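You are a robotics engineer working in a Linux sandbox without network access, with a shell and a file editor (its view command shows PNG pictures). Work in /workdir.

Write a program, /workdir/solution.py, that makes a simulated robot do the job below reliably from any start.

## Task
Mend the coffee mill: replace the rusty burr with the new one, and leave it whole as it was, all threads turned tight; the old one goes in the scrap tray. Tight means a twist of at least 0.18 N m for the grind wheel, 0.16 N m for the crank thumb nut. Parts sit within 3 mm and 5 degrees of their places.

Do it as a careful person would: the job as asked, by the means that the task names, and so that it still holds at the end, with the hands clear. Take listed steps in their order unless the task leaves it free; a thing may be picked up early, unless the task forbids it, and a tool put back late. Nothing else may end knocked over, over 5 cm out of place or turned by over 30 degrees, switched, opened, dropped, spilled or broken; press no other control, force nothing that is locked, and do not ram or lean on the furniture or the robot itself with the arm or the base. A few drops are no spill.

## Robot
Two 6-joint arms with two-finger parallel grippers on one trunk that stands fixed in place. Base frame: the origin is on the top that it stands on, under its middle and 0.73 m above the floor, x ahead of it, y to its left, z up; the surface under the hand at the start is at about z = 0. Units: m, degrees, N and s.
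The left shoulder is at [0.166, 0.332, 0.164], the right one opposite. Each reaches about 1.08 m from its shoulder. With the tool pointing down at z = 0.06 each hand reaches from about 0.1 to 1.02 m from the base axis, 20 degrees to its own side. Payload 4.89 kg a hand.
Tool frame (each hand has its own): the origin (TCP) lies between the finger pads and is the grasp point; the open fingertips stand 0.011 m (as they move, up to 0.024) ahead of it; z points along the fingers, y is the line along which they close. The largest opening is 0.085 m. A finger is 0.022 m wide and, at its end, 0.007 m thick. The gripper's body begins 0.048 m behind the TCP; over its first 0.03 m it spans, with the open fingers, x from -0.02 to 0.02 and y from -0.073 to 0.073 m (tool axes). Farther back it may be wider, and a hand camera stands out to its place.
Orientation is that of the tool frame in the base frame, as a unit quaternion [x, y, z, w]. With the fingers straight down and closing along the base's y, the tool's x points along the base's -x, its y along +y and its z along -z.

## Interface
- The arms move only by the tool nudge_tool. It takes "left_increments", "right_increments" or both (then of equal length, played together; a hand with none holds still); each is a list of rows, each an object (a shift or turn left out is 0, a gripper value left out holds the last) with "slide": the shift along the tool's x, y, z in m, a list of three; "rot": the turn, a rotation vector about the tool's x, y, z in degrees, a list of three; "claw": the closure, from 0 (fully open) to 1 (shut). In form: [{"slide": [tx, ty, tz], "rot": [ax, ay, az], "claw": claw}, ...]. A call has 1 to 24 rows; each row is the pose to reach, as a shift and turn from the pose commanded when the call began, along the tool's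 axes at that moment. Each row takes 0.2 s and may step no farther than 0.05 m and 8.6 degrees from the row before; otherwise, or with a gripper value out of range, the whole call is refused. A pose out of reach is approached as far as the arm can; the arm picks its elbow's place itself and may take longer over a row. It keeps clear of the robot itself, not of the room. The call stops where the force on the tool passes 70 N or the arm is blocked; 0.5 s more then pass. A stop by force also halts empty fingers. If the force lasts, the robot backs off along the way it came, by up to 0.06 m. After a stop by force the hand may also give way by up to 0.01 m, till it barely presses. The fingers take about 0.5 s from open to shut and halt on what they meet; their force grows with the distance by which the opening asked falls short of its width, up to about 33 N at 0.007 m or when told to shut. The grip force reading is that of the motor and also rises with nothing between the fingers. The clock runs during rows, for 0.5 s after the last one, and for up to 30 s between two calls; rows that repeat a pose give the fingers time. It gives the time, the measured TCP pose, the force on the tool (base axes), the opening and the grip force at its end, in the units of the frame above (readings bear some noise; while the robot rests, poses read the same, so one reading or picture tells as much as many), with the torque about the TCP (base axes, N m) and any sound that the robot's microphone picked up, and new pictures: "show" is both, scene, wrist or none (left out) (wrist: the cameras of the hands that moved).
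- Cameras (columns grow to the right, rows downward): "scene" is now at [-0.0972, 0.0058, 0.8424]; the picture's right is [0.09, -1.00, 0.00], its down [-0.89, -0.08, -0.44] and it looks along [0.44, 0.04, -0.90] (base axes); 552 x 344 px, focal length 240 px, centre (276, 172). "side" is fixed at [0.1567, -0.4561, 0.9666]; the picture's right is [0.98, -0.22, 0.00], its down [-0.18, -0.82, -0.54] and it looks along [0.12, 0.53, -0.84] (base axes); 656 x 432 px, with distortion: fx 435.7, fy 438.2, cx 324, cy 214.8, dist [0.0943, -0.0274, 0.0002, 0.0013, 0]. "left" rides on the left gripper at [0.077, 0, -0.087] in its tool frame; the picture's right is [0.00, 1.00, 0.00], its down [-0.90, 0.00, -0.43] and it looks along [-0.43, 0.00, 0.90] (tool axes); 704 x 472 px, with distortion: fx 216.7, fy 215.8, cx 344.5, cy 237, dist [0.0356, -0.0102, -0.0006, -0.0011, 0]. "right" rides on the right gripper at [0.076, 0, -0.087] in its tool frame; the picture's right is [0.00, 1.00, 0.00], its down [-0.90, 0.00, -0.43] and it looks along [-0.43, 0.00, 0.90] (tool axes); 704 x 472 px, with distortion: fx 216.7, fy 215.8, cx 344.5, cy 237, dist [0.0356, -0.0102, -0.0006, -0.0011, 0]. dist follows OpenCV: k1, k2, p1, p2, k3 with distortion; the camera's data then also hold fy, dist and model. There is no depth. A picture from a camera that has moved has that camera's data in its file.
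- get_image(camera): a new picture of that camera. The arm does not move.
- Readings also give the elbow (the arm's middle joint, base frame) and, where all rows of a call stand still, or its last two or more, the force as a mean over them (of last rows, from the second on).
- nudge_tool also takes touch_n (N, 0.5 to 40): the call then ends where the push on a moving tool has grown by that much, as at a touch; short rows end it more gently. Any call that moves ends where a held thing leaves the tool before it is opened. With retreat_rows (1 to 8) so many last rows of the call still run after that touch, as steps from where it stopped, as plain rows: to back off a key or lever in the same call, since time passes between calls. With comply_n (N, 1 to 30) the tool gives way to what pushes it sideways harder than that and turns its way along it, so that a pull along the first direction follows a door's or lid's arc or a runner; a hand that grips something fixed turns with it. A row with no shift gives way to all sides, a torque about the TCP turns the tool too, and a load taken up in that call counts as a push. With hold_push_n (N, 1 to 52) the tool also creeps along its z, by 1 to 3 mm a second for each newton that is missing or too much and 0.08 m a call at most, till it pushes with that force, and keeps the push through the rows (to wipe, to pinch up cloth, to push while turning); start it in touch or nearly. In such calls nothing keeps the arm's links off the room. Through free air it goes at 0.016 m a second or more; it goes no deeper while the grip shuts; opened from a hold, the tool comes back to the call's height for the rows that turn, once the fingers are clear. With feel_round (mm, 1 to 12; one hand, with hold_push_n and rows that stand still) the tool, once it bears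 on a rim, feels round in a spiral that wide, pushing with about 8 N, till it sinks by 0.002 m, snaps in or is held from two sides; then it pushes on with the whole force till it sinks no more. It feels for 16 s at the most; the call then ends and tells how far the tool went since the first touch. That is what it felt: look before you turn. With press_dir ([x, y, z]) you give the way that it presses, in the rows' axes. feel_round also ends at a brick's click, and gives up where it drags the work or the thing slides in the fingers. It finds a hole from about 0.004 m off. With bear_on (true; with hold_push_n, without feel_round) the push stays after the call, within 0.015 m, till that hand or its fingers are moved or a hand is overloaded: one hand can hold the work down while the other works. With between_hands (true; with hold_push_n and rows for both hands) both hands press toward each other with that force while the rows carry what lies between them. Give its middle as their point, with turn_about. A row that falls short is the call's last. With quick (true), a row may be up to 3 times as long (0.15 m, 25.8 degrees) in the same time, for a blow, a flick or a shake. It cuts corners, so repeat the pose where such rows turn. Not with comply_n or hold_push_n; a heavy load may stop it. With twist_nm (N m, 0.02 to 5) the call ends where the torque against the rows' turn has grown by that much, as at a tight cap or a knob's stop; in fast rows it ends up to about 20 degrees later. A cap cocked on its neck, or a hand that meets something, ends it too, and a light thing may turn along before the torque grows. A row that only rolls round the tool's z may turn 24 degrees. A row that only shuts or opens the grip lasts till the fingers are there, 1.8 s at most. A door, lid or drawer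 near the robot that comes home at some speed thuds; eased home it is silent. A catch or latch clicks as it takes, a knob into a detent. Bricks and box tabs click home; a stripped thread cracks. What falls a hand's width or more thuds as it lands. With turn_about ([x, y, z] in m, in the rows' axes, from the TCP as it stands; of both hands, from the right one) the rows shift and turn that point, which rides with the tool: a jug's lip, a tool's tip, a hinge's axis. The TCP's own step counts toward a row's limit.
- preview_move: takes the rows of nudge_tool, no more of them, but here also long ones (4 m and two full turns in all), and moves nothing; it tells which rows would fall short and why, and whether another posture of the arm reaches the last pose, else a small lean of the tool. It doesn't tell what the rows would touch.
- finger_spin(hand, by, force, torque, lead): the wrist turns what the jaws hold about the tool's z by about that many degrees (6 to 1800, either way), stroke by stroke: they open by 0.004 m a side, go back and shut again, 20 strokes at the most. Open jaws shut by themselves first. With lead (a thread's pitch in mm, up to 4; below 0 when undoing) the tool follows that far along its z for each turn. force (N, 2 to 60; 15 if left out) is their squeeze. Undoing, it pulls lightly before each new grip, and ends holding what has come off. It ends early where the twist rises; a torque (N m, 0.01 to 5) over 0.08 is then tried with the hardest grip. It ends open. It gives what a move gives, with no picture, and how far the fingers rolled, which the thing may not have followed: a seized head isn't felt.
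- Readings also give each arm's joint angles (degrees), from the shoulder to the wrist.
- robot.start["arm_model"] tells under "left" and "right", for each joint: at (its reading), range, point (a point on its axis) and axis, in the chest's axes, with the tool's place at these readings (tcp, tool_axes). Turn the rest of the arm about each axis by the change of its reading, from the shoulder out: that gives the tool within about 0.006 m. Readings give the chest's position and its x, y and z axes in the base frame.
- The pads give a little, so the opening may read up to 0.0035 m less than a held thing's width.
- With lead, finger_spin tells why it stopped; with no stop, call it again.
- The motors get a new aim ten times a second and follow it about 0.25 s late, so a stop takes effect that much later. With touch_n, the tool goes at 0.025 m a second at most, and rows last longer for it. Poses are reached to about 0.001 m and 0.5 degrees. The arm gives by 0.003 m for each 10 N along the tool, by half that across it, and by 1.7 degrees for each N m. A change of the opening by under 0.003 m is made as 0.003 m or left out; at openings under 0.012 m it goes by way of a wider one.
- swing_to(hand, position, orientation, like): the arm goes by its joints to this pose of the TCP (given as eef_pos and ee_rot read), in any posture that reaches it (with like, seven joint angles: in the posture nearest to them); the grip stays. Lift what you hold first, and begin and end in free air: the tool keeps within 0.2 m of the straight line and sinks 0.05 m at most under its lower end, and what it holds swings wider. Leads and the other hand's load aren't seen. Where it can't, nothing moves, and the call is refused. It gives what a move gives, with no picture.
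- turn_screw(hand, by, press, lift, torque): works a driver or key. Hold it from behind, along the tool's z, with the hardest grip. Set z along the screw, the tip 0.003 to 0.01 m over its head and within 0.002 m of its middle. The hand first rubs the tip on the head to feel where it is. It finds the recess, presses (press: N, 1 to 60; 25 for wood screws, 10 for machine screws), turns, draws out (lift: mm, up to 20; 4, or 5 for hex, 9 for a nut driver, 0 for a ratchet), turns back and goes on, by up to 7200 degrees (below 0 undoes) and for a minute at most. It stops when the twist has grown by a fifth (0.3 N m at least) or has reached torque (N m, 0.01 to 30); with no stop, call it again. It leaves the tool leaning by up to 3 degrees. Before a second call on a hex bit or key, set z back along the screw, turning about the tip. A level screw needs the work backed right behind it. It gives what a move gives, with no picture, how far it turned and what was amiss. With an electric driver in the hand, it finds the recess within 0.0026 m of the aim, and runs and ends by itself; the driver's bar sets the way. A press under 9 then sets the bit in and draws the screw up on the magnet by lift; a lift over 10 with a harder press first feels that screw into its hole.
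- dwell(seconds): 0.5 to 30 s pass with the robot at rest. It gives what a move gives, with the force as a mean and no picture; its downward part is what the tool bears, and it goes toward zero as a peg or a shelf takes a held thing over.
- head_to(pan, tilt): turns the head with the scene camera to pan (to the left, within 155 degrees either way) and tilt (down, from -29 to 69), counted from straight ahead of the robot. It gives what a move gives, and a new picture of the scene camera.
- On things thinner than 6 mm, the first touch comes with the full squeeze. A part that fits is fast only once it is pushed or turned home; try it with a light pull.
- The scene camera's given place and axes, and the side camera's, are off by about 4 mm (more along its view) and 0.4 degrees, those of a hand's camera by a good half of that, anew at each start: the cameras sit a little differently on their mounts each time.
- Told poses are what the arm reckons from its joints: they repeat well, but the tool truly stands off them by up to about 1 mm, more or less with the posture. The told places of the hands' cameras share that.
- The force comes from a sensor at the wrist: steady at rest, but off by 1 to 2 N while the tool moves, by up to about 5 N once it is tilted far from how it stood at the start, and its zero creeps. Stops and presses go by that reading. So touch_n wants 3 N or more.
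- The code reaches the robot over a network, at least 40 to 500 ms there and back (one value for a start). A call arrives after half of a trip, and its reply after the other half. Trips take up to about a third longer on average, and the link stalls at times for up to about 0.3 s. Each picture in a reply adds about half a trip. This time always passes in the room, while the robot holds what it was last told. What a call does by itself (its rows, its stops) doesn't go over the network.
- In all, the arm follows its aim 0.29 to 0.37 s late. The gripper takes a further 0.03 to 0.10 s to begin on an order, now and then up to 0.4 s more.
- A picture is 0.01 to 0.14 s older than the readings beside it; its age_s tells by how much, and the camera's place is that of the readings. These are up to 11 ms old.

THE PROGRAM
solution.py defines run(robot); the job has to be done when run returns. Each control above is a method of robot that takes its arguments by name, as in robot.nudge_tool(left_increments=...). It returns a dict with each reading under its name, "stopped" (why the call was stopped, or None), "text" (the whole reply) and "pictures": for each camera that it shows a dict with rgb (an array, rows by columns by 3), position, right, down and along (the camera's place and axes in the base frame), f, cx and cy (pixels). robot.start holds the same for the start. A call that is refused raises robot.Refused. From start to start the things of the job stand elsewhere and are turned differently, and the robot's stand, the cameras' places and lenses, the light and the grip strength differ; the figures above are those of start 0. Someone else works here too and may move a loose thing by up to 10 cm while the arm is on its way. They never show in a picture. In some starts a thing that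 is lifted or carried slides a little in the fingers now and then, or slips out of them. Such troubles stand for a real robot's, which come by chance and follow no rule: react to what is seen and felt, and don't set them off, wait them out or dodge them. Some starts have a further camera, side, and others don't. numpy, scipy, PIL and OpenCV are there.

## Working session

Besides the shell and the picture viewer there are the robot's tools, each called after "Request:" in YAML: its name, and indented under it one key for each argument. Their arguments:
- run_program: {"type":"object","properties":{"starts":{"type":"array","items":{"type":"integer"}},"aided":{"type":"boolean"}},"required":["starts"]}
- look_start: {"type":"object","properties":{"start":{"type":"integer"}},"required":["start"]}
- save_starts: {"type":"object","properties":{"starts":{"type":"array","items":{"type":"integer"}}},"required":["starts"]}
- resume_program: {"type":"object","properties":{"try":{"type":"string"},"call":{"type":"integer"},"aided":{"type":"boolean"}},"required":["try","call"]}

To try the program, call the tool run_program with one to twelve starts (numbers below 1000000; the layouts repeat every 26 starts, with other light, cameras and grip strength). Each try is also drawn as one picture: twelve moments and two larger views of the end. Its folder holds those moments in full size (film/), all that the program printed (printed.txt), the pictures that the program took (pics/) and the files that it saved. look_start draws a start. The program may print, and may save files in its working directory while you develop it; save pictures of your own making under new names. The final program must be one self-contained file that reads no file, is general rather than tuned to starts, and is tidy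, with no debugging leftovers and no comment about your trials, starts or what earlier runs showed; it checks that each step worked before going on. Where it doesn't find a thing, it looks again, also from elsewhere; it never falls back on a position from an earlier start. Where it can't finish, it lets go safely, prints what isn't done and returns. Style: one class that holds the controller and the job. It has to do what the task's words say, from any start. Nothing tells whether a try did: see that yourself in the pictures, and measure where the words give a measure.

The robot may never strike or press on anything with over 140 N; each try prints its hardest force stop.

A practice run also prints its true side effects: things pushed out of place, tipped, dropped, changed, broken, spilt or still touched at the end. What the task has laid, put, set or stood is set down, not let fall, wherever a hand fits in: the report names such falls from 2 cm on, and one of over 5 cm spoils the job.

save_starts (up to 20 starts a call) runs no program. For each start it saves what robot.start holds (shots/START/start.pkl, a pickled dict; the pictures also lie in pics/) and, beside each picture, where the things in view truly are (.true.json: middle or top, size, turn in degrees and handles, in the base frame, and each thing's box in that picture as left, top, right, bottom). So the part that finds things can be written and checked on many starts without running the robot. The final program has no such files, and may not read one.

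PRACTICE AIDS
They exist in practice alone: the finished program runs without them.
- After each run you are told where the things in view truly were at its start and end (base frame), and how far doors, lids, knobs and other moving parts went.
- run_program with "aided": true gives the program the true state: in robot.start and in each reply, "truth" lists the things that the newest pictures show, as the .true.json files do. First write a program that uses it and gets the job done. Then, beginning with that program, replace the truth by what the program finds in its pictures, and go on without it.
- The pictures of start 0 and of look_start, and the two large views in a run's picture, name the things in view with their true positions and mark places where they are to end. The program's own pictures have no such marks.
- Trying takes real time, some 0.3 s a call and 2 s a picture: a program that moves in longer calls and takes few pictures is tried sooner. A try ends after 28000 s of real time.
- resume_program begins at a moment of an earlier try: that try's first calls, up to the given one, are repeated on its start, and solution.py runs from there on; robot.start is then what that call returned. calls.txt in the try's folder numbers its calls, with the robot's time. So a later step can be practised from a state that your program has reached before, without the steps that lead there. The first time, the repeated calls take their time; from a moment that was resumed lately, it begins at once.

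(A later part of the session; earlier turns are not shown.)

View /tmp/m_a.png

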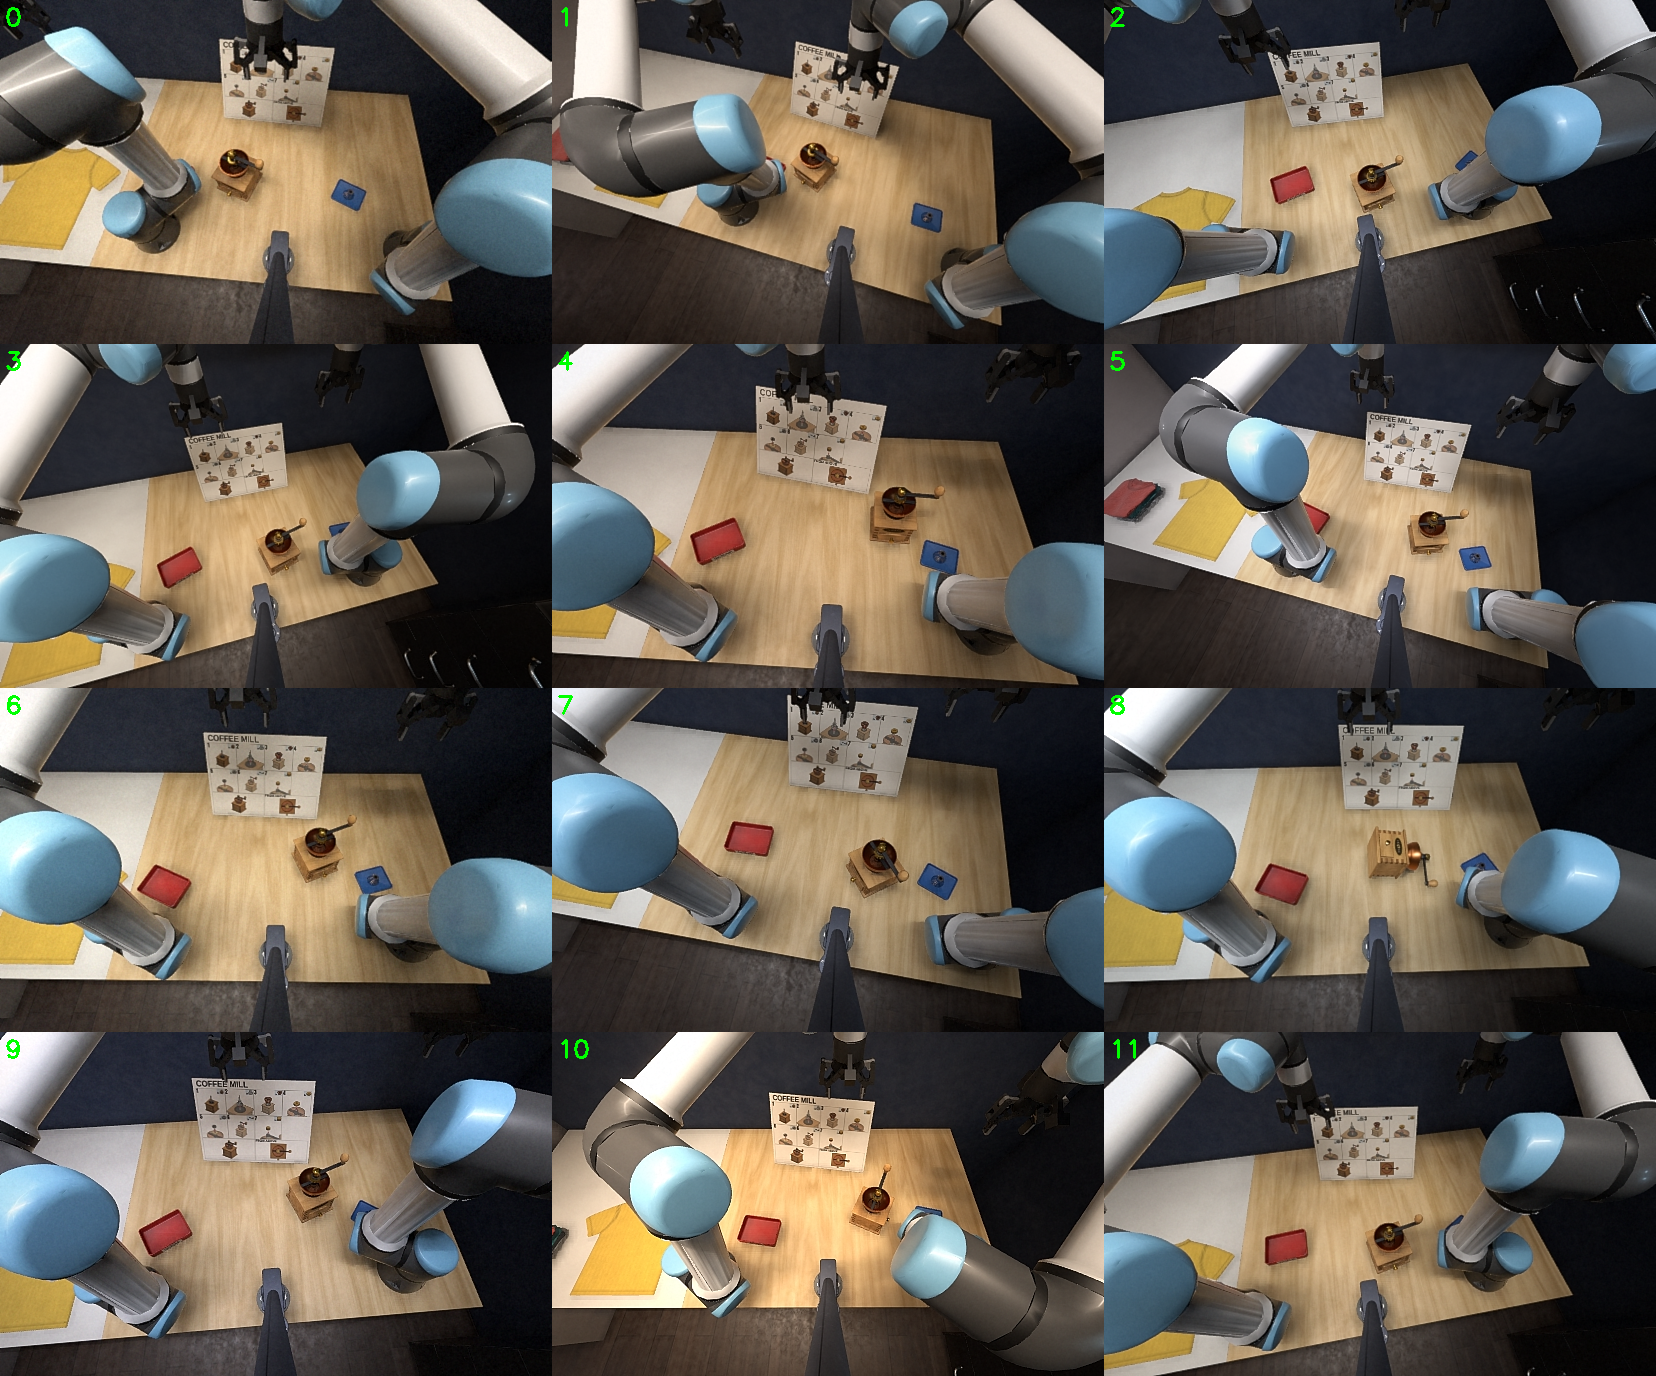

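View /tmp/m_b.png

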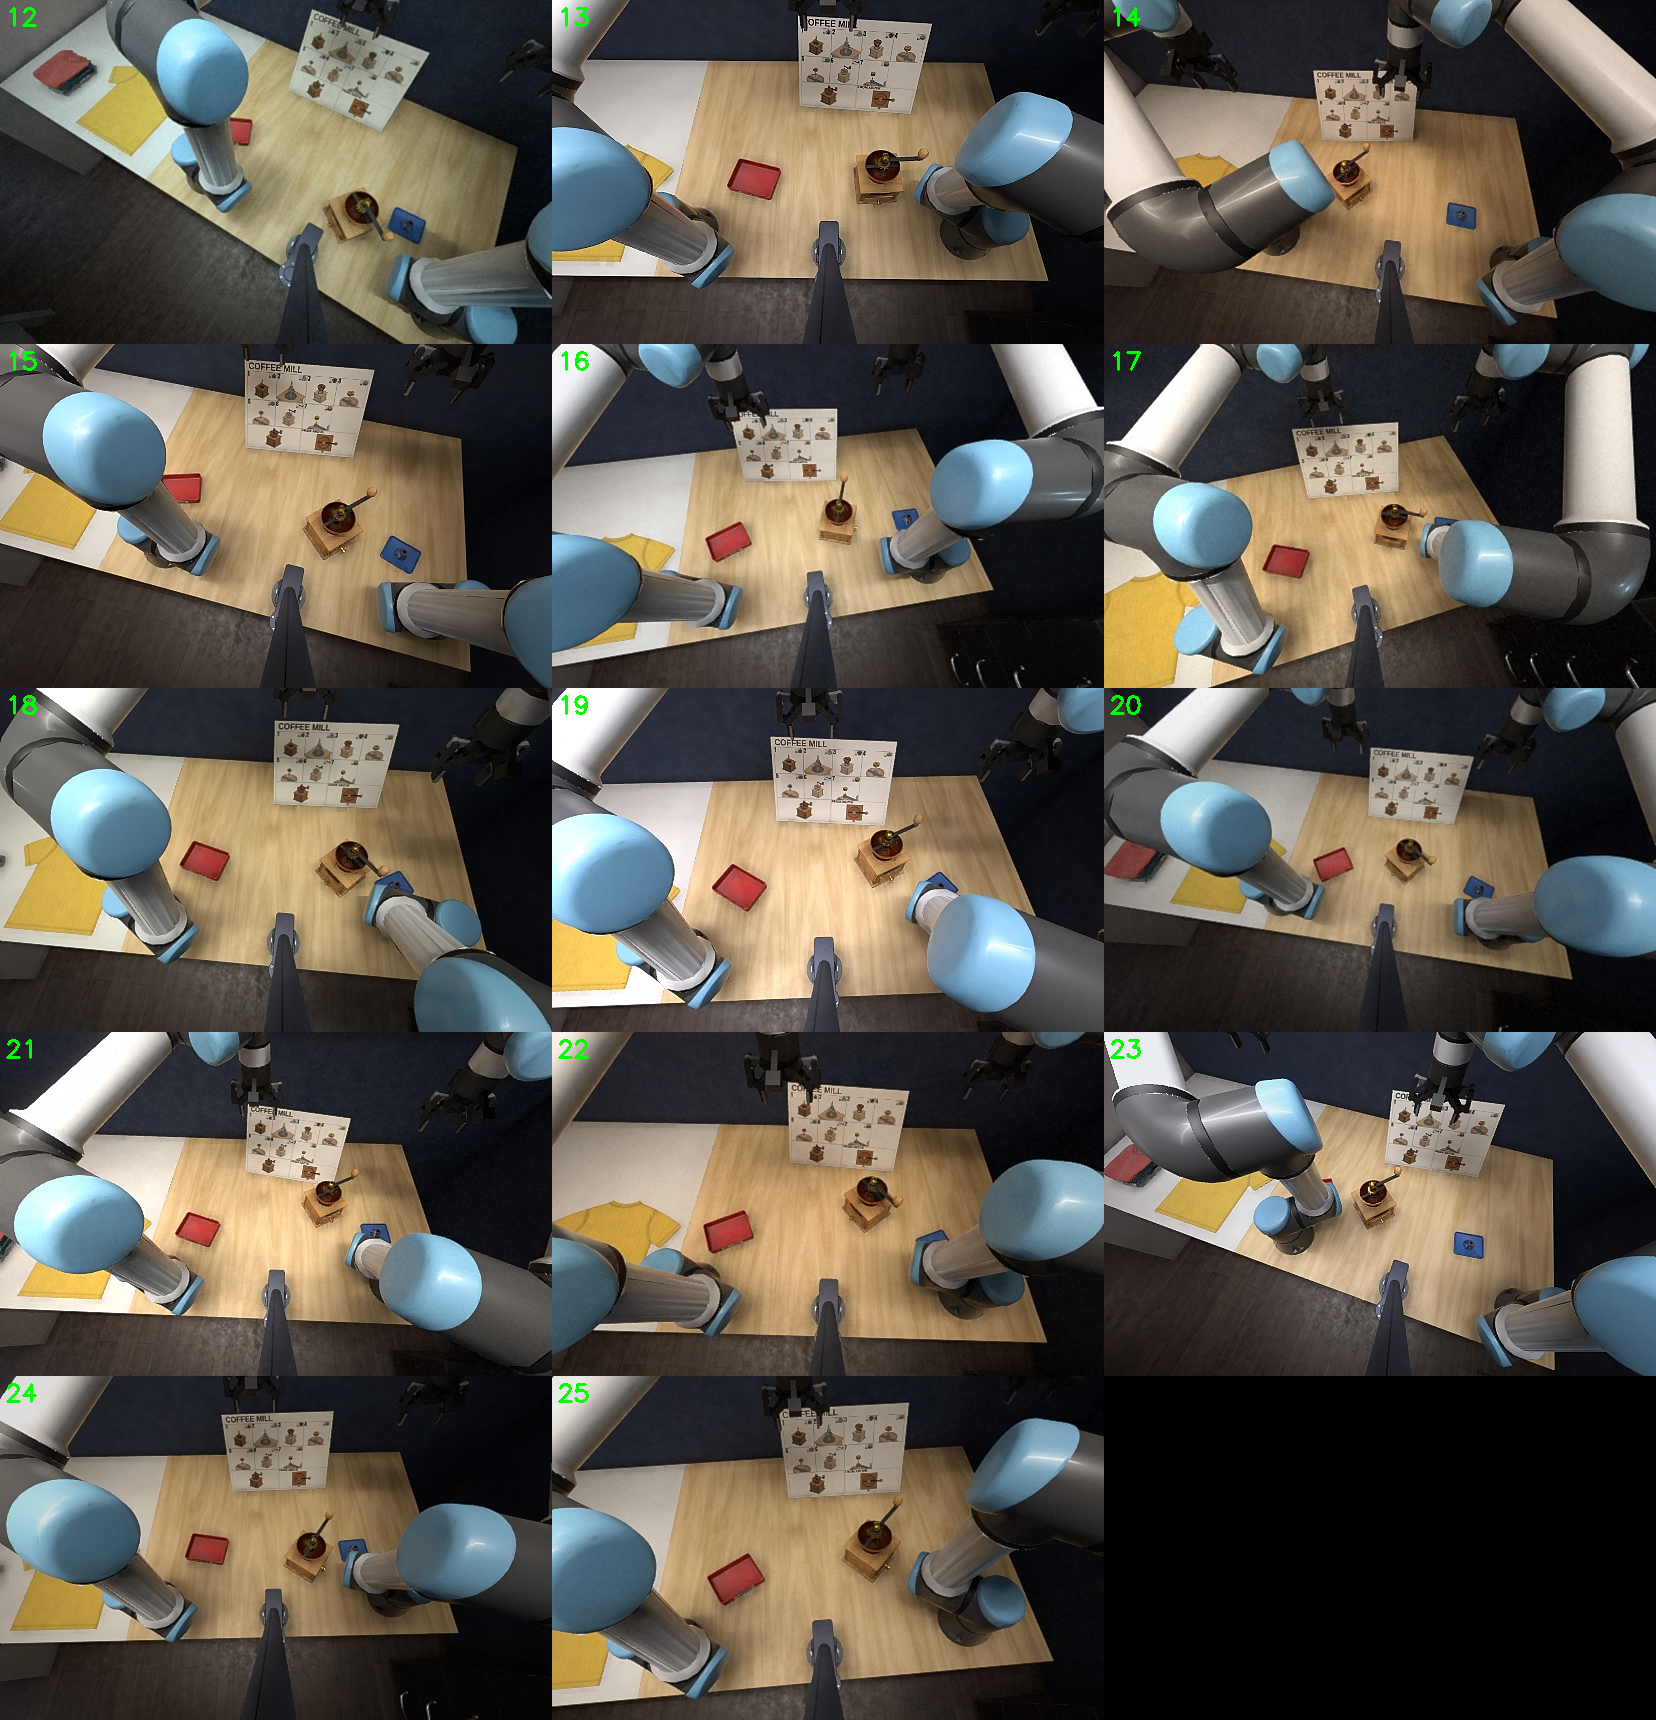

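```bash
cd /workdir; cat > dump.py <<'E'
import json,pickle,glob,sys
for s in [int(a) for a in sys.argv[1:]] or range(26):
    d=pickle.load(open(f'shots/{s}/start.pkl','rb'))
    T={}
    for f in glob.glob(f'shots/{s}/pics/*.true.json'):
        for t in json.load(open(f))['things']: T[t['name']]=t
    g=lambda n:(T[n].get('centre',T[n].get('top')),T[n].get('yaw')) if n in T else None
    print(s,'mill',g('coffee mill body'),'crank',g('mill crank')[1],'new',g('new burr'),'scrap',g('cmill scrap'),'leaf',g('coffee mill leaflet'),len(d['pictures']),[n for n in T if n not in ('cmill scrap','coffee mill body','coffee mill drawer','coffee mill leaflet','crank thumb nut','grind wheel','lock collar','mill crank','mill hopper','new burr','rusty burr','scrap tray','blue parts tray')])
E
python3 dump.py
```

```text
0 mill ([0.273, 0.167, 0.102], -110.0) crank -110.0 new ([0.251, -0.239, 0.02], -114.0) scrap ([0.236, 0.407, 0.004], -73.0) leaf ([0.656, 0.07, 0.133], -92.0) 4 []
1 mill ([0.283, 0.18, 0.102], -112.0) crank -112.0 new ([0.213, -0.283, 0.02], -93.0) scrap ([0.233, 0.384, 0.004], -101.0) leaf ([0.632, 0.172, 0.133], -95.0) 4 []
2 mill ([0.18, -0.05, 0.102], -80.0) crank -80.0 new ([0.207, -0.473, 0.02], -59.0) scrap ([0.278, 0.256, 0.004], -79.0) leaf ([0.643, 0.026, 0.133], -95.0) 4 []
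3 mill ([0.196, -0.099, 0.102], -76.0) crank -76.0 new ([0.226, -0.408, 0.02], -91.0) scrap ([0.239, 0.301, 0.004], -71.0) leaf ([0.639, -0.029, 0.133], -90.0) 4 []
4 mill ([0.368, -0.18, 0.102], -93.0) crank -93.0 new ([0.259, -0.331, 0.02], -107.0) scrap ([0.274, 0.375, 0.004], -60.0) leaf ([0.62, 0.079, 0.133], -100.0) 4 []
5 mill ([0.277, -0.079, 0.102], -72.0) crank -72.0 new ([0.243, -0.288, 0.02], -68.0) scrap ([0.24, 0.424, 0.004], -103.0) leaf ([0.618, 0.053, 0.133], -87.0) 4 []
6 mill ([0.329, -0.139, 0.102], -67.0) crank -67.0 new ([0.257, -0.342, 0.02], -74.0) scrap ([0.224, 0.386, 0.004], -114.0) leaf ([0.626, 0.046, 0.133], -93.0) 4 []
7 mill ([0.23, -0.083, 0.102], -144.0) crank -144.0 new ([0.239, -0.302, 0.02], -114.0) scrap ([0.283, 0.352, 0.004], -89.0) leaf ([0.648, 0.066, 0.133], -88.0) 4 []
8 mill ([0.294, -0.084, 0.062], -178.0) crank -179.0 new ([0.26, -0.367, 0.02], -64.0) scrap ([0.218, 0.324, 0.004], -110.0) leaf ([0.625, -0.093, 0.133], -92.0) 4 []
9 mill ([0.33, -0.157, 0.102], -69.0) crank -69.0 new ([0.254, -0.362, 0.02], -126.0) scrap ([0.245, 0.354, 0.004], -61.0) leaf ([0.621, 0.022, 0.133], -97.0) 4 []
10 mill ([0.277, -0.172, 0.102], -25.0) crank -22.0 new ([0.265, -0.416, 0.02], -104.0) scrap ([0.207, 0.271, 0.004], -99.0) leaf ([0.616, 0.033, 0.133], -98.0) 4 []
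11 mill ([0.187, -0.087, 0.102], -79.0) crank -79.0 new ([0.226, -0.39, 0.02], -59.0) scrap ([0.266, 0.286, 0.004], -86.0) leaf ([0.631, -0.07, 0.133], -98.0) 4 []
12 mill ([0.175, -0.085, 0.102], -128.0) crank -128.0 new ([0.258, -0.265, 0.02], -88.0) scrap ([0.256, 0.449, 0.004], -66.0) leaf ([0.656, 0.158, 0.133], -89.0) 4 []
13 mill ([0.223, -0.15, 0.102], -86.0) crank -86.0 new ([0.237, -0.413, 0.02], -78.0) scrap ([0.234, 0.247, 0.004], -104.0) leaf None 4 []
14 mill ([0.28, 0.192, 0.102], -42.0) crank -42.0 new ([0.225, -0.252, 0.02], -95.0) scrap ([0.246, 0.453, 0.004], -101.0) leaf ([0.63, 0.177, 0.133], -83.0) 4 []
15 mill ([0.23, -0.087, 0.102], -45.0) crank -45.0 new ([0.221, -0.327, 0.02], -110.0) scrap ([0.266, 0.463, 0.004], -73.0) leaf ([0.633, 0.096, 0.133], -82.0) 4 []
16 mill ([0.262, -0.114, 0.102], -20.0) crank -20.0 new ([0.253, -0.412, 0.02], -91.0) scrap ([0.265, 0.32, 0.004], -68.0) leaf ([0.623, 0.043, 0.133], -98.0) 4 []
17 mill ([0.274, -0.181, 0.102], -119.0) crank -119.0 new ([0.232, -0.413, 0.02], -116.0) scrap ([0.265, 0.253, 0.004], -116.0) leaf ([0.605, -0.085, 0.133], -100.0) 4 []
18 mill ([0.255, -0.187, 0.102], -137.0) crank -137.0 new ([0.219, -0.37, 0.02], -61.0) scrap ([0.26, 0.302, 0.004], -106.0) leaf ([0.643, -0.126, 0.133], -88.0) 4 []
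19 mill ([0.34, -0.202, 0.102], -65.0) crank -65.0 new ([0.243, -0.391, 0.02], -58.0) scrap ([0.268, 0.278, 0.004], -123.0) leaf ([0.627, -0.045, 0.133], -95.0) 4 []
20 mill ([0.278, -0.053, 0.102], -129.0) crank -129.0 new ([0.212, -0.374, 0.02], -114.0) scrap ([0.232, 0.254, 0.004], -56.0) leaf ([0.621, -0.057, 0.133], -88.0) 4 []
21 mill ([0.362, -0.186, 0.102], -63.0) crank -63.0 new ([0.257, -0.402, 0.02], -87.0) scrap ([0.245, 0.327, 0.004], -106.0) leaf ([0.617, -0.056, 0.133], -99.0) 4 []
22 mill ([0.348, -0.132, 0.102], -141.0) crank -141.0 new ([0.217, -0.363, 0.02], -69.0) scrap ([0.247, 0.353, 0.004], -65.0) leaf None 4 []
23 mill ([0.265, 0.165, 0.102], -43.0) crank -43.0 new ([0.238, -0.228, 0.02], -83.0) scrap ([0.254, 0.422, 0.004], -62.0) leaf ([0.628, 0.002, 0.133], -82.0) 4 []
24 mill ([0.204, -0.129, 0.102], -35.0) crank -35.0 new ([0.246, -0.322, 0.02], -85.0) scrap ([0.26, 0.258, 0.004], -100.0) leaf ([0.647, -0.03, 0.133], -89.0) 4 []
25 mill ([0.291, -0.169, 0.102], -45.0) crank -45.0 new ([0.211, -0.422, 0.02], -102.0) scrap ([0.247, 0.263, 0.004], -60.0) leaf ([0.652, -0.118, 0.133], -91.0) 4 []
```

```bash
cd /workdir; mkdir -p dev; cat > dev/base.py <<'E'
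import numpy as np, cv2, math, pickle
from scipy.spatial.transform import Rotation as Rot

DOWN = np.array([[-1., 0, 0], [0, 1, 0], [0, 0, -1]])
def rz(d): return Rot.from_euler('z', d, degrees=True).as_matrix()
def ry(d): return Rot.from_euler('y', d, degrees=True).as_matrix()
def rx(d): return Rot.from_euler('x', d, degrees=True).as_matrix()

class Ctl:
    def __init__(self, robot):
        self.robot = robot
        self.r = robot.start
        self.n = 0
    def pos(self, h): return np.array(self.r[h + '_eef_pos'])
    def rot(self, h): return Rot.from_quat(self.r[h + '_ee_rot']).as_matrix()
    def brief(self, tag, h):
        r = self.r
        print(tag, 't', r['time'], h, r[h+'_eef_pos'], 'F', r[h+'_force'], 'M', r[h+'_moment'], 'w', r[h+'_width'], 'g', r[h+'_gripper_force'], 'j', r[h+'_joint angles'], 'STOP' if r['stopped'] else '', r['stopped'] or '')
        extra = [l for l in r['text'].split('\n') if not l.startswith(('time:', 'left_', 'right_', 'chest', 'head pan'))]
        if extra: print('    ', ' | '.join(extra))
    def move(self, h, p=None, R=None, claw=None, step=0.04, turn=8.0, hold=0, tag='move', **kw):
        p0, R0 = self.pos(h), self.rot(h)
        p = p0 if p is None else np.array(p, float)
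        R = R0 if R is None else R
        for _ in range(6):
            p0, R0 = self.pos(h), self.rot(h)
            d = R0.T @ (p - p0)
            rv = Rot.from_matrix(R0.T @ R).as_rotvec(degrees=True)
            n = max(1, math.ceil(np.linalg.norm(d) / step), math.ceil(np.linalg.norm(rv) / turn))
            m = min(n, 24 - hold)
            rows = [{'slide': (d * i / n).tolist(), 'rot': (rv * i / n).tolist()} for i in range(1, m + 1)]
            rows += [dict(rows[-1]) for _ in range(hold)]
            if claw is not None:
                for r in rows: r['claw'] = claw
            self.r = self.robot.nudge_tool(**{h + '_increments': rows}, **kw)
            self.brief(tag, h)
            if m == n or self.r['stopped']: break
        return self.r
    def grip(self, h, claw, n=1):
        self.r = self.robot.nudge_tool(**{h + '_increments': [{'claw': claw}] * n})
        self.brief('grip', h)
    def pic(self, cam):
        r = self.robot.get_image(camera=cam)
        self.last = r
        return r['pictures'][cam]
    def truth(self, r=None):
        r = r or self.r
        t = r.get('truth')
        if isinstance(t, dict): t = t.get('things', t)
        return t
E
cat > dev/e1.py <<'E'
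def run(robot):
    c = Ctl(robot)
    print(robot.start.keys())
    print(robot.start['truth'])
    # leaflet
    for (x, y, z, t) in ((0.45,0.06,0.30,25),(0.50,0.17,0.26,25),(0.50,0.06,0.26,25),(0.49,-0.04,0.26,25),(0.49,-0.04,0.2,25),(0.50,0.06,0.2,25),(0.50,0.17,0.2,25)):
        c.move('left', [x,y,z], ry(-t) @ DOWN)
        c.pic('left')
    c.move('left', [0.45,0.3,0.35], DOWN)
    m = np.array([0.368,-0.18,0])
    c.move('right', m+[0.0,0,0.33], DOWN)
    c.pic('right')
    c.move('right', m+[0.04,0,0.26], DOWN)
    c.pic('right')
    c.move('right', m+[0.0,0,0.25], DOWN)
    c.pic('right')
    c.move('right', m+[0.0,0,0.35], DOWN)
    c.move('right', [0.3,-0.33,0.33], DOWN)
    c.move('right', [0.3,-0.33,0.10], DOWN)
    c.pic('right')
    c.move('right', [0.26,-0.33,0.07], DOWN)
    c.pic('right')
    c.move('right', [0.3,-0.4,0.35], DOWN)
    # side view with left
    R = rz(-90) @ ry(-55) @ DOWN
    c.move('left', [0.368,0.1,0.3], R)
    c.move('left', [0.368,-0.08,0.23], R)
    c.pic('left')
    c.move('left', [0.368,-0.12,0.25], R)
    c.pic('left')
    c.move('left', [0.368,-0.0,0.2], R)
    c.pic('left')
E
cat dev/base.py dev/e1.py > solution.py
```

```text
(no output)
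```

Request:
run_program:
  starts: [4]
  aided: true

```text
start 4: the program ran to its end; ended at 35 s after 35 calls; force stops 0; side effects: none; picture: runs/003_start4/film.png
truly, at the start (base frame, m): coffee mill body middle [0.368, -0.18, 0.102], turned -93.0 degrees; new burr middle [0.259, -0.331, 0.02], turned -107.0 degrees; mill hopper middle [0.368, -0.18, 0.133], turned -93.0 degrees; lock collar middle [0.368, -0.18, 0.176], turned -93.0 degrees; mill crank middle [0.366, -0.23, 0.203], turned -93.0 degrees; grind wheel middle [0.368, -0.18, 0.168], turned -93.0 degrees; crank thumb nut middle [0.368, -0.18, 0.201], turned -93.0 degrees; rusty burr middle [0.368, -0.18, 0.119], turned -93.0 degrees; cmill scrap top [0.274, 0.375, 0.004], turned -60.0 degrees; coffee mill leaflet middle [0.62, 0.079, 0.133], turned -100.0 degrees
truly, at the end (base frame, m): coffee mill body middle [0.368, -0.18, 0.102], turned -93.0 degrees; new burr middle [0.259, -0.331, 0.02], turned -107.0 degrees; mill hopper middle [0.368, -0.18, 0.133], turned -93.0 degrees; lock collar middle [0.368, -0.18, 0.176], turned -93.0 degrees; mill crank middle [0.366, -0.23, 0.203], turned -93.0 degrees; grind wheel middle [0.368, -0.18, 0.168], turned -93.0 degrees; crank thumb nut middle [0.368, -0.18, 0.201], turned -93.0 degrees; rusty burr middle [0.368, -0.18, 0.119], turned -93.0 degrees; cmill scrap top [0.274, 0.375, 0.004], turned -60.0 degrees; coffee mill drawer middle [0.348, -0.179, 0.028], slid to 0.0 (shut 0.0, open 0.06); coffee mill leaflet middle [0.62, 0.079, 0.133], turned -100.0 degrees; blue parts tray middle [0.259, -0.331, 0.006], turned -107.0 degrees; scrap tray middle [0.274, 0.375, 0.015], turned -60.0 degrees
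truly, parts that move: coffee mill drawer slides from 0 (shut) to 60 (open) mm: 0 at the start, 0 to 0 on the way, 0 at the end
 0.2587] F [-0.1, -0.6, 0.0] M [0.08, -0.03, -0.01] w 0.0853 g 0.1 j [16.0, -11.0, 0.0, 112.7, 101.2, 89.9, 15.7]  
     right joints allow a turn about the tool's z of: [160.0, -190.0]
move t 17.6 right [0.368, -0.18, 0.2504] F [0.4, -0.3, 0.3] M [0.05, 0.05, -0.01] w 0.0853 g 0.1 j [17.9, -16.1, 0.0, 118.0, 102.1, 90.0, 18.1]  
     right joints allow a turn about the tool's z of: [150.0, -190.0]
move t 19.1 right [0.3675, -0.18, 0.3502] F [-0.1, -0.5, -0.3] M [0.08, -0.03, -0.02] w 0.0853 g 0.0 j [17.7, -17.2, 0.0, 104.0, 86.9, 89.8, 17.4]  
     right joints allow a turn about the tool's z of: [150.0, -190.0]
move t 20.9 right [0.2995, -0.3292, 0.331] F [0.1, 0.0, 0.0] M [0.0, 0.01, 0.0] w 0.0853 g 0.0 j [-10.9, -38.9, 0.0, 117.4, 78.7, 90.0, -10.7]  
     right joints allow a turn about the tool's z of: [180.0, -160.0]
move t 22.8 right [0.2993, -0.3315, 0.1001] F [0.0, -0.2, 0.0] M [0.02, -0.01, 0.01] w 0.0853 g 0.1 j [-11.2, -33.0, 0.0, 150.0, 116.9, 90.2, -11.0]  
     right joints allow a turn about the tool's z of: [180.0, -160.0]
move t 24.1 right [0.2673, -0.3306, 0.0753] F [0.5, -0.6, 0.2] M [0.1, 0.04, 0.0] w 0.0853 g 0.1 j [-13.0, -39.2, 0.0, 155.9, 116.8, 90.1, -13.3]  
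     right hand out of reach, approached as far as the arm can: row 2 (row 2: the arm would meet the robot's body; short by 0.009 m and 0.0 degrees) | right joints allow a turn about the tool's z of: [0.0, -160.0]
move t 26.6 right [0.3009, -0.4006, 0.35] F [0.3, -0.3, -0.3] M [0.03, 0.0, -0.03] w 0.0853 g 0.1 j [-29.2, -40.5, 0.0, 115.0, 74.3, 89.9, -29.1]  
     right joints allow a turn about the tool's z of: [200.0, -140.0]
move t 30.0 left [0.3683, 0.0999, 0.301] F [3.4, 2.9, 1.8] M [-0.09, 0.21, -0.37] w 0.0853 g 0.2 j [-2.3, -24.3, 0.0, 130.1, 102.9, 35.1, -93.3]  
     left joints allow a turn about the tool's z of: [80.0, -270.0]
move t 31.7 left [0.3671, -0.0799, 0.2298] F [3.6, 3.2, 2.2] M [-0.08, 0.24, -0.38] w 0.0853 g 0.0 j [26.3, 5.7, 0.0, 128.0, 165.6, 42.6, -49.3]  
     left joints allow a turn about the tool's z of: [120.0, -220.0]
move t 33.0 left [0.3677, -0.1204, 0.2504] F [3.4, 2.9, 2.0] M [-0.09, 0.21, -0.37] w 0.0853 g 0.0 j [31.1, 8.4, 0.0, 122.1, 166.8, 45.5, -43.7]  
     left joints allow a turn about the tool's z of: [130.0, -220.0]
move t 34.8 left [0.3684, 0.0005, 0.1988] F [3.5, 2.4, 1.9] M [-0.05, 0.19, -0.37] w 0.0853 g 0.0 j [14.9, -0.8, 0.0, 138.1, 158.0, 37.3, -64.8]  
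     left joints allow a turn about the tool's z of: [110.0, -240.0]
```

```bash
cd /workdir; ls runs/003_start4 runs/003_start4/pics; head -c 3500 runs/003_start4/printed.txt; cat runs/003_start4/calls.txt | head -8
```

```text
runs/003_start4:
calls.txt
film
film.png
pics
printed.txt
solution.py

runs/003_start4/pics:
000_left.json
000_left.png
000_right.json
000_right.png
000_scene.json
000_scene.png
000_side.json
000_side.png
002_left.json
002_left.png
004_left.json
004_left.png
006_left.json
006_left.png
009_left.json
009_left.png
011_left.json
011_left.png
013_left.json
013_left.png
016_left.json
016_left.png
019_right.json
019_right.png
022_right.json
022_right.png
024_right.json
024_right.png
029_right.json
029_right.png
031_right.json
031_right.png
036_left.json
036_left.png
038_left.json
038_left.png
040_left.json
040_left.png
dict_keys(['stopped', 'text', 'time', 'left_eef_pos', 'left_ee_rot', 'left_force', 'left_moment', 'left_width', 'left_gripper_force', 'left_joint angles', 'left_elbow', 'right_eef_pos', 'right_ee_rot', 'right_force', 'right_moment', 'right_width', 'right_gripper_force', 'right_joint angles', 'right_elbow', 'chest position', 'chest axes', 'head pan, tilt', 'truth', 'pictures', 'arm_model'])
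[{'name': 'coffee mill body', 'centre': [0.368, -0.18, 0.102], 'size': [0.13, 0.13, 0.204], 'yaw': -93.0, 'tilt': 0, 'foot_top_z': [0.0, 0.204]}, {'name': 'new burr', 'centre': [0.259, -0.331, 0.02], 'size': [0.042, 0.04, 0.031], 'yaw': -107.0, 'tilt': 0, 'foot_top_z': [0.004, 0.035]}, {'name': 'mill hopper', 'centre': [0.368, -0.18, 0.133], 'size': [0.1, 0.1, 0.06], 'yaw': -93.0, 'tilt': 0, 'foot_top_z': [0.103, 0.163]}, {'name': 'lock collar', 'centre': [0.368, -0.18, 0.176], 'size': [0.023, 0.023, 0.009], 'yaw': -93.0, 'tilt': 0, 'foot_top_z': [0.172, 0.181]}, {'name': 'mill crank', 'centre': [0.366, -0.23, 0.203], 'size': [0.119, 0.026, 0.045], 'yaw': -93.0, 'tilt': 0, 'foot_top_z': [0.181, 0.226]}, {'name': 'grind wheel', 'centre': [0.368, -0.18, 0.168], 'size': [0.034, 0.032, 0.009], 'yaw': -93.0, 'tilt': 0, 'foot_top_z': [0.163, 0.172]}, {'name': 'crank thumb nut', 'centre': [0.368, -0.18, 0.201], 'size': [0.024, 0.023, 0.017], 'yaw': -93.0, 'tilt': 0, 'foot_top_z': [0.193, 0.21]}, {'name': 'rusty burr', 'centre': [0.368, -0.18, 0.119], 'size': [0.042, 0.04, 0.031], 'yaw': -93.0, 'tilt': 0, 'foot_top_z': [0.103, 0.134]}, {'name': 'cmill scrap', 'top': [0.274, 0.375, 0.004], 'size': [0.144, 0.104], 'yaw': -60.0}, {'name': 'coffee mill leaflet', 'centre': [0.62, 0.079, 0.133], 'size': [0.42, 0.193, 0.265], 'yaw': -100.0, 'tilt': 0, 'foot_top_z': [0.0, 0.265]}]
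move t 1.5 left [0.4498, 0.0602, 0.3005] F [0.8, 0.8, 0.5] M [-0.12, 0.07, -0.08] w 0.0853 g 0.0 j [34.5, -4.1, 0.0, 109.6, 126.5, 104.0, 31.9]  
     left joints allow a turn about the tool's z of: [200.0, -140.0]
move t 3.3 left [0.4999, 0.1701, 0.2597] F [0.9, 0.5, 0.2] M [-0.07, 0.08, -0.06] w 0.0853 g 0.0 j [17.8, -7.7, 0.0, 119.7, 135.8, 97.2, 16.2]  
     left joints allow a turn about the tool's z of: [190.0, -150.0]
move t 4.9 left [0.4996, 0.0593, 0.2597] F [0.9, 0.8, 0.6] M [-0.1, 0.12, -0.09] w 0.0853 g 0.1 j [31.2, 2.7, 0.0, 109.2, 133.3, 102.8, 28.9]  
     left joints allow a turn about the tool's z of: [200.0, -140.0]
move t 6.4 left [0.4903, -0.0402, 0.2596] F [0.8, 0.7, 0.3] M [-0.11, 0.08, -0.1] w 0.0853 g 0.0 j [40.9, 11.7, 0.0, 98.4, 129.7, 106.3, 38.4]  
     left joints allow a turn about the tool's z of: [210.0, -130.0]
move t 7.8 left [0.4911, -0.0399, 0.2007] F [0.7, 0.7, 0.3] M [-0.1, 0.04, -0.07] w 0.0853 g 0.2 j [40.6, 15.0, 0.0, 103.7, 138.2, 105.6, 37.6]  
     left joints allow a turn about the tool's z of: [210.0, -130.0]
move t 9.3 left [0.4995, 0.0608, 0.2] F [1.1, 0.5, 0.0] M [-0.07, 0.08, -0.08] w 0.0853 g 0.1 j [31.0, 6.3, 0.0, 115.1, 143.1, 102.5, 28.6]  
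     left joints allow a turn about the tool's z of: [200.0, -140.0]
move t 10.8 left [0.4997, 0.17, 0.1992] F [1.0, 0.3, 0.0] M [-0.04, 0.09, -0.07] w 0.0853 g 0.1 j [17.9, -3.3, 0.0, 125.6, 146.1, 97.4, 16.4]  
     left joints allow a turn about the tool's z of: [190.0, -150.0]
move t 12.9 left [0.45, 0.2989, 0.3505] F [-0.3, -0.2, -0.4] M [0.03, -0.05, 0.0] w 0.0853 g 0.0 j [-2.0, -14.7, 0.0, 102.3, 87.9, 89.8, -2.2]  
     left joints allow a turn about the tool's z of: [170.0, -170.0]
move t 14.1 1.5 s nudge_tool
2 1.7 s get_image
3 3.3 s nudge_tool
4 3.4 s get_image
5 4.9 s nudge_tool
6 5.0 s get_image
7 6.4 s nudge_tool
8 6.5 s get_image
```

```bash
cd /workdir; cat > dev/mont.py <<'E'
import sys,cv2,numpy as np,argparse
a=argparse.ArgumentParser();a.add_argument('files',nargs='+');a.add_argument('-o',default='/tmp/m.png');a.add_argument('-c',type=int,default=2);a.add_argument('-s',type=float,default=1);a.add_argument('--crop',default=None);a.add_argument('--flip',action='store_true');a.add_argument('-g',type=float,default=1)
a=a.parse_args()
ims=[]
for f in a.files:
    im=cv2.imread(f)
    if a.crop:
        x0,y0,x1,y1=map(int,a.crop.split(','));im=im[y0:y1,x0:x1]
    if a.flip: im=im[::-1,::-1]
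    im=cv2.resize(im,None,fx=a.s,fy=a.s,interpolation=cv2.INTER_CUBIC if a.s>1 else cv2.INTER_AREA)
    if a.g!=1: im=(255*(im/255.)**a.g).astype(np.uint8)
    im=im.copy();cv2.putText(im,'/'.join(f.split('/')[-3::2])[:-4],(3,14),0,0.45,(0,255,0),1)
    ims.append(im)
H=max(i.shape[0] for i in ims);W=max(i.shape[1] for i in ims)
ims=[cv2.copyMakeBorder(i,0,H-i.shape[0],0,W-i.shape[1],0) for i in ims]
while len(ims)%a.c: ims.append(ims[0]*0)
cv2.imwrite(a.o,np.vstack([np.hstack(ims[i:i+a.c]) for i in range(0,len(ims),a.c)]))
E
P=runs/003_start4/pics; python3 dev/mont.py $P/004_left.png $P/006_left.png $P/009_left.png $P/013_left.png --flip -s 1.4 -o /tmp/m.png
```

```text
(no output)
```

View /tmp/m.png

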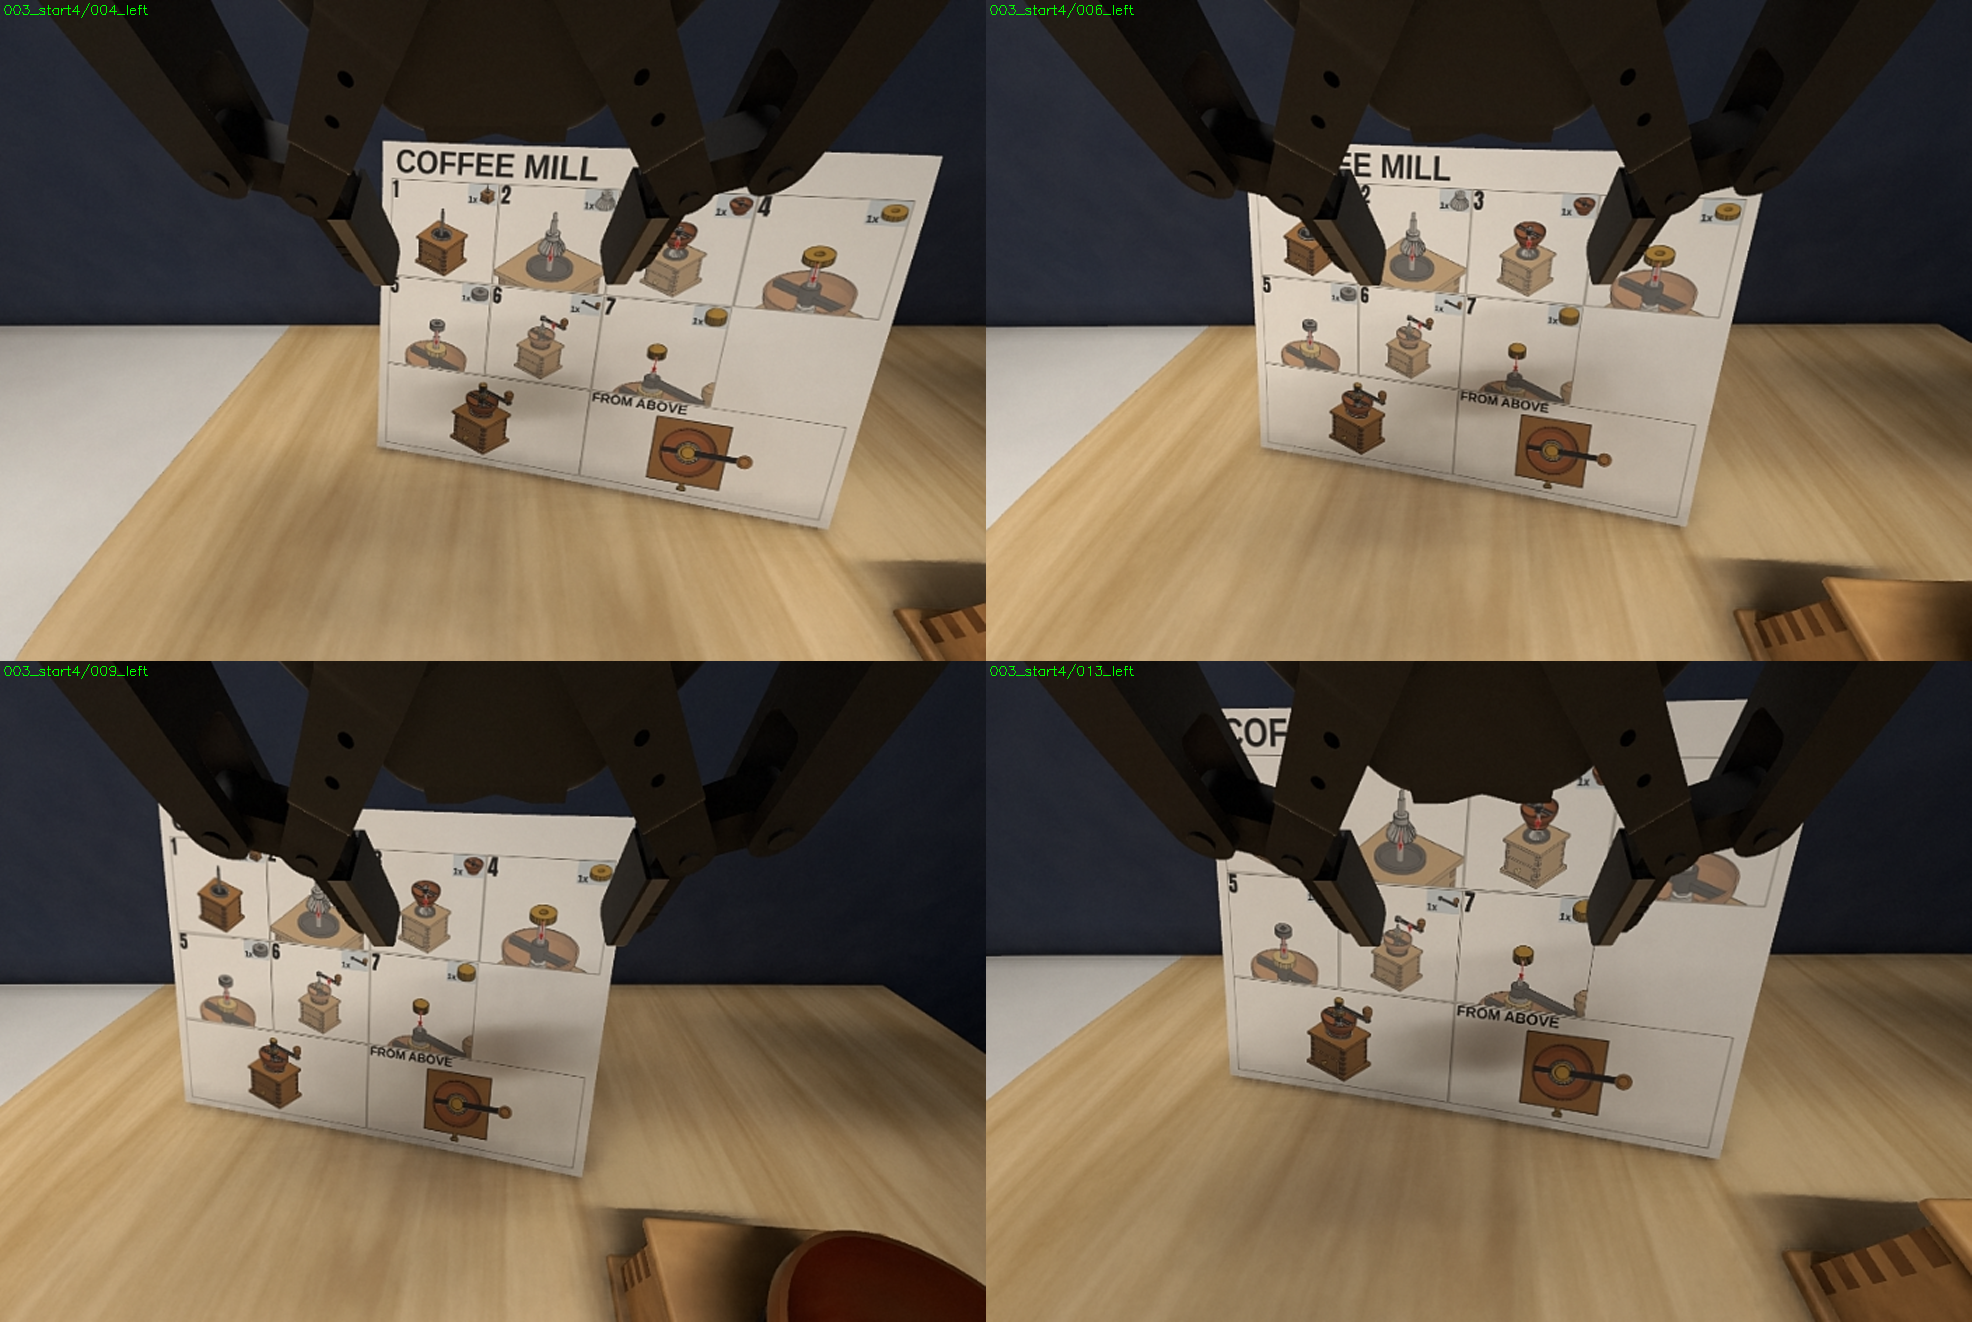

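```bash
cd /workdir; P=runs/003_start4/pics; python3 dev/mont.py $P/019_right.png $P/022_right.png $P/024_right.png $P/031_right.png $P/036_left.png $P/038_left.png --flip -s 2.2 --crop 190,40,520,380 -c 3 -g 0.7 -o /tmp/m.png
```

```text
(no output)
```

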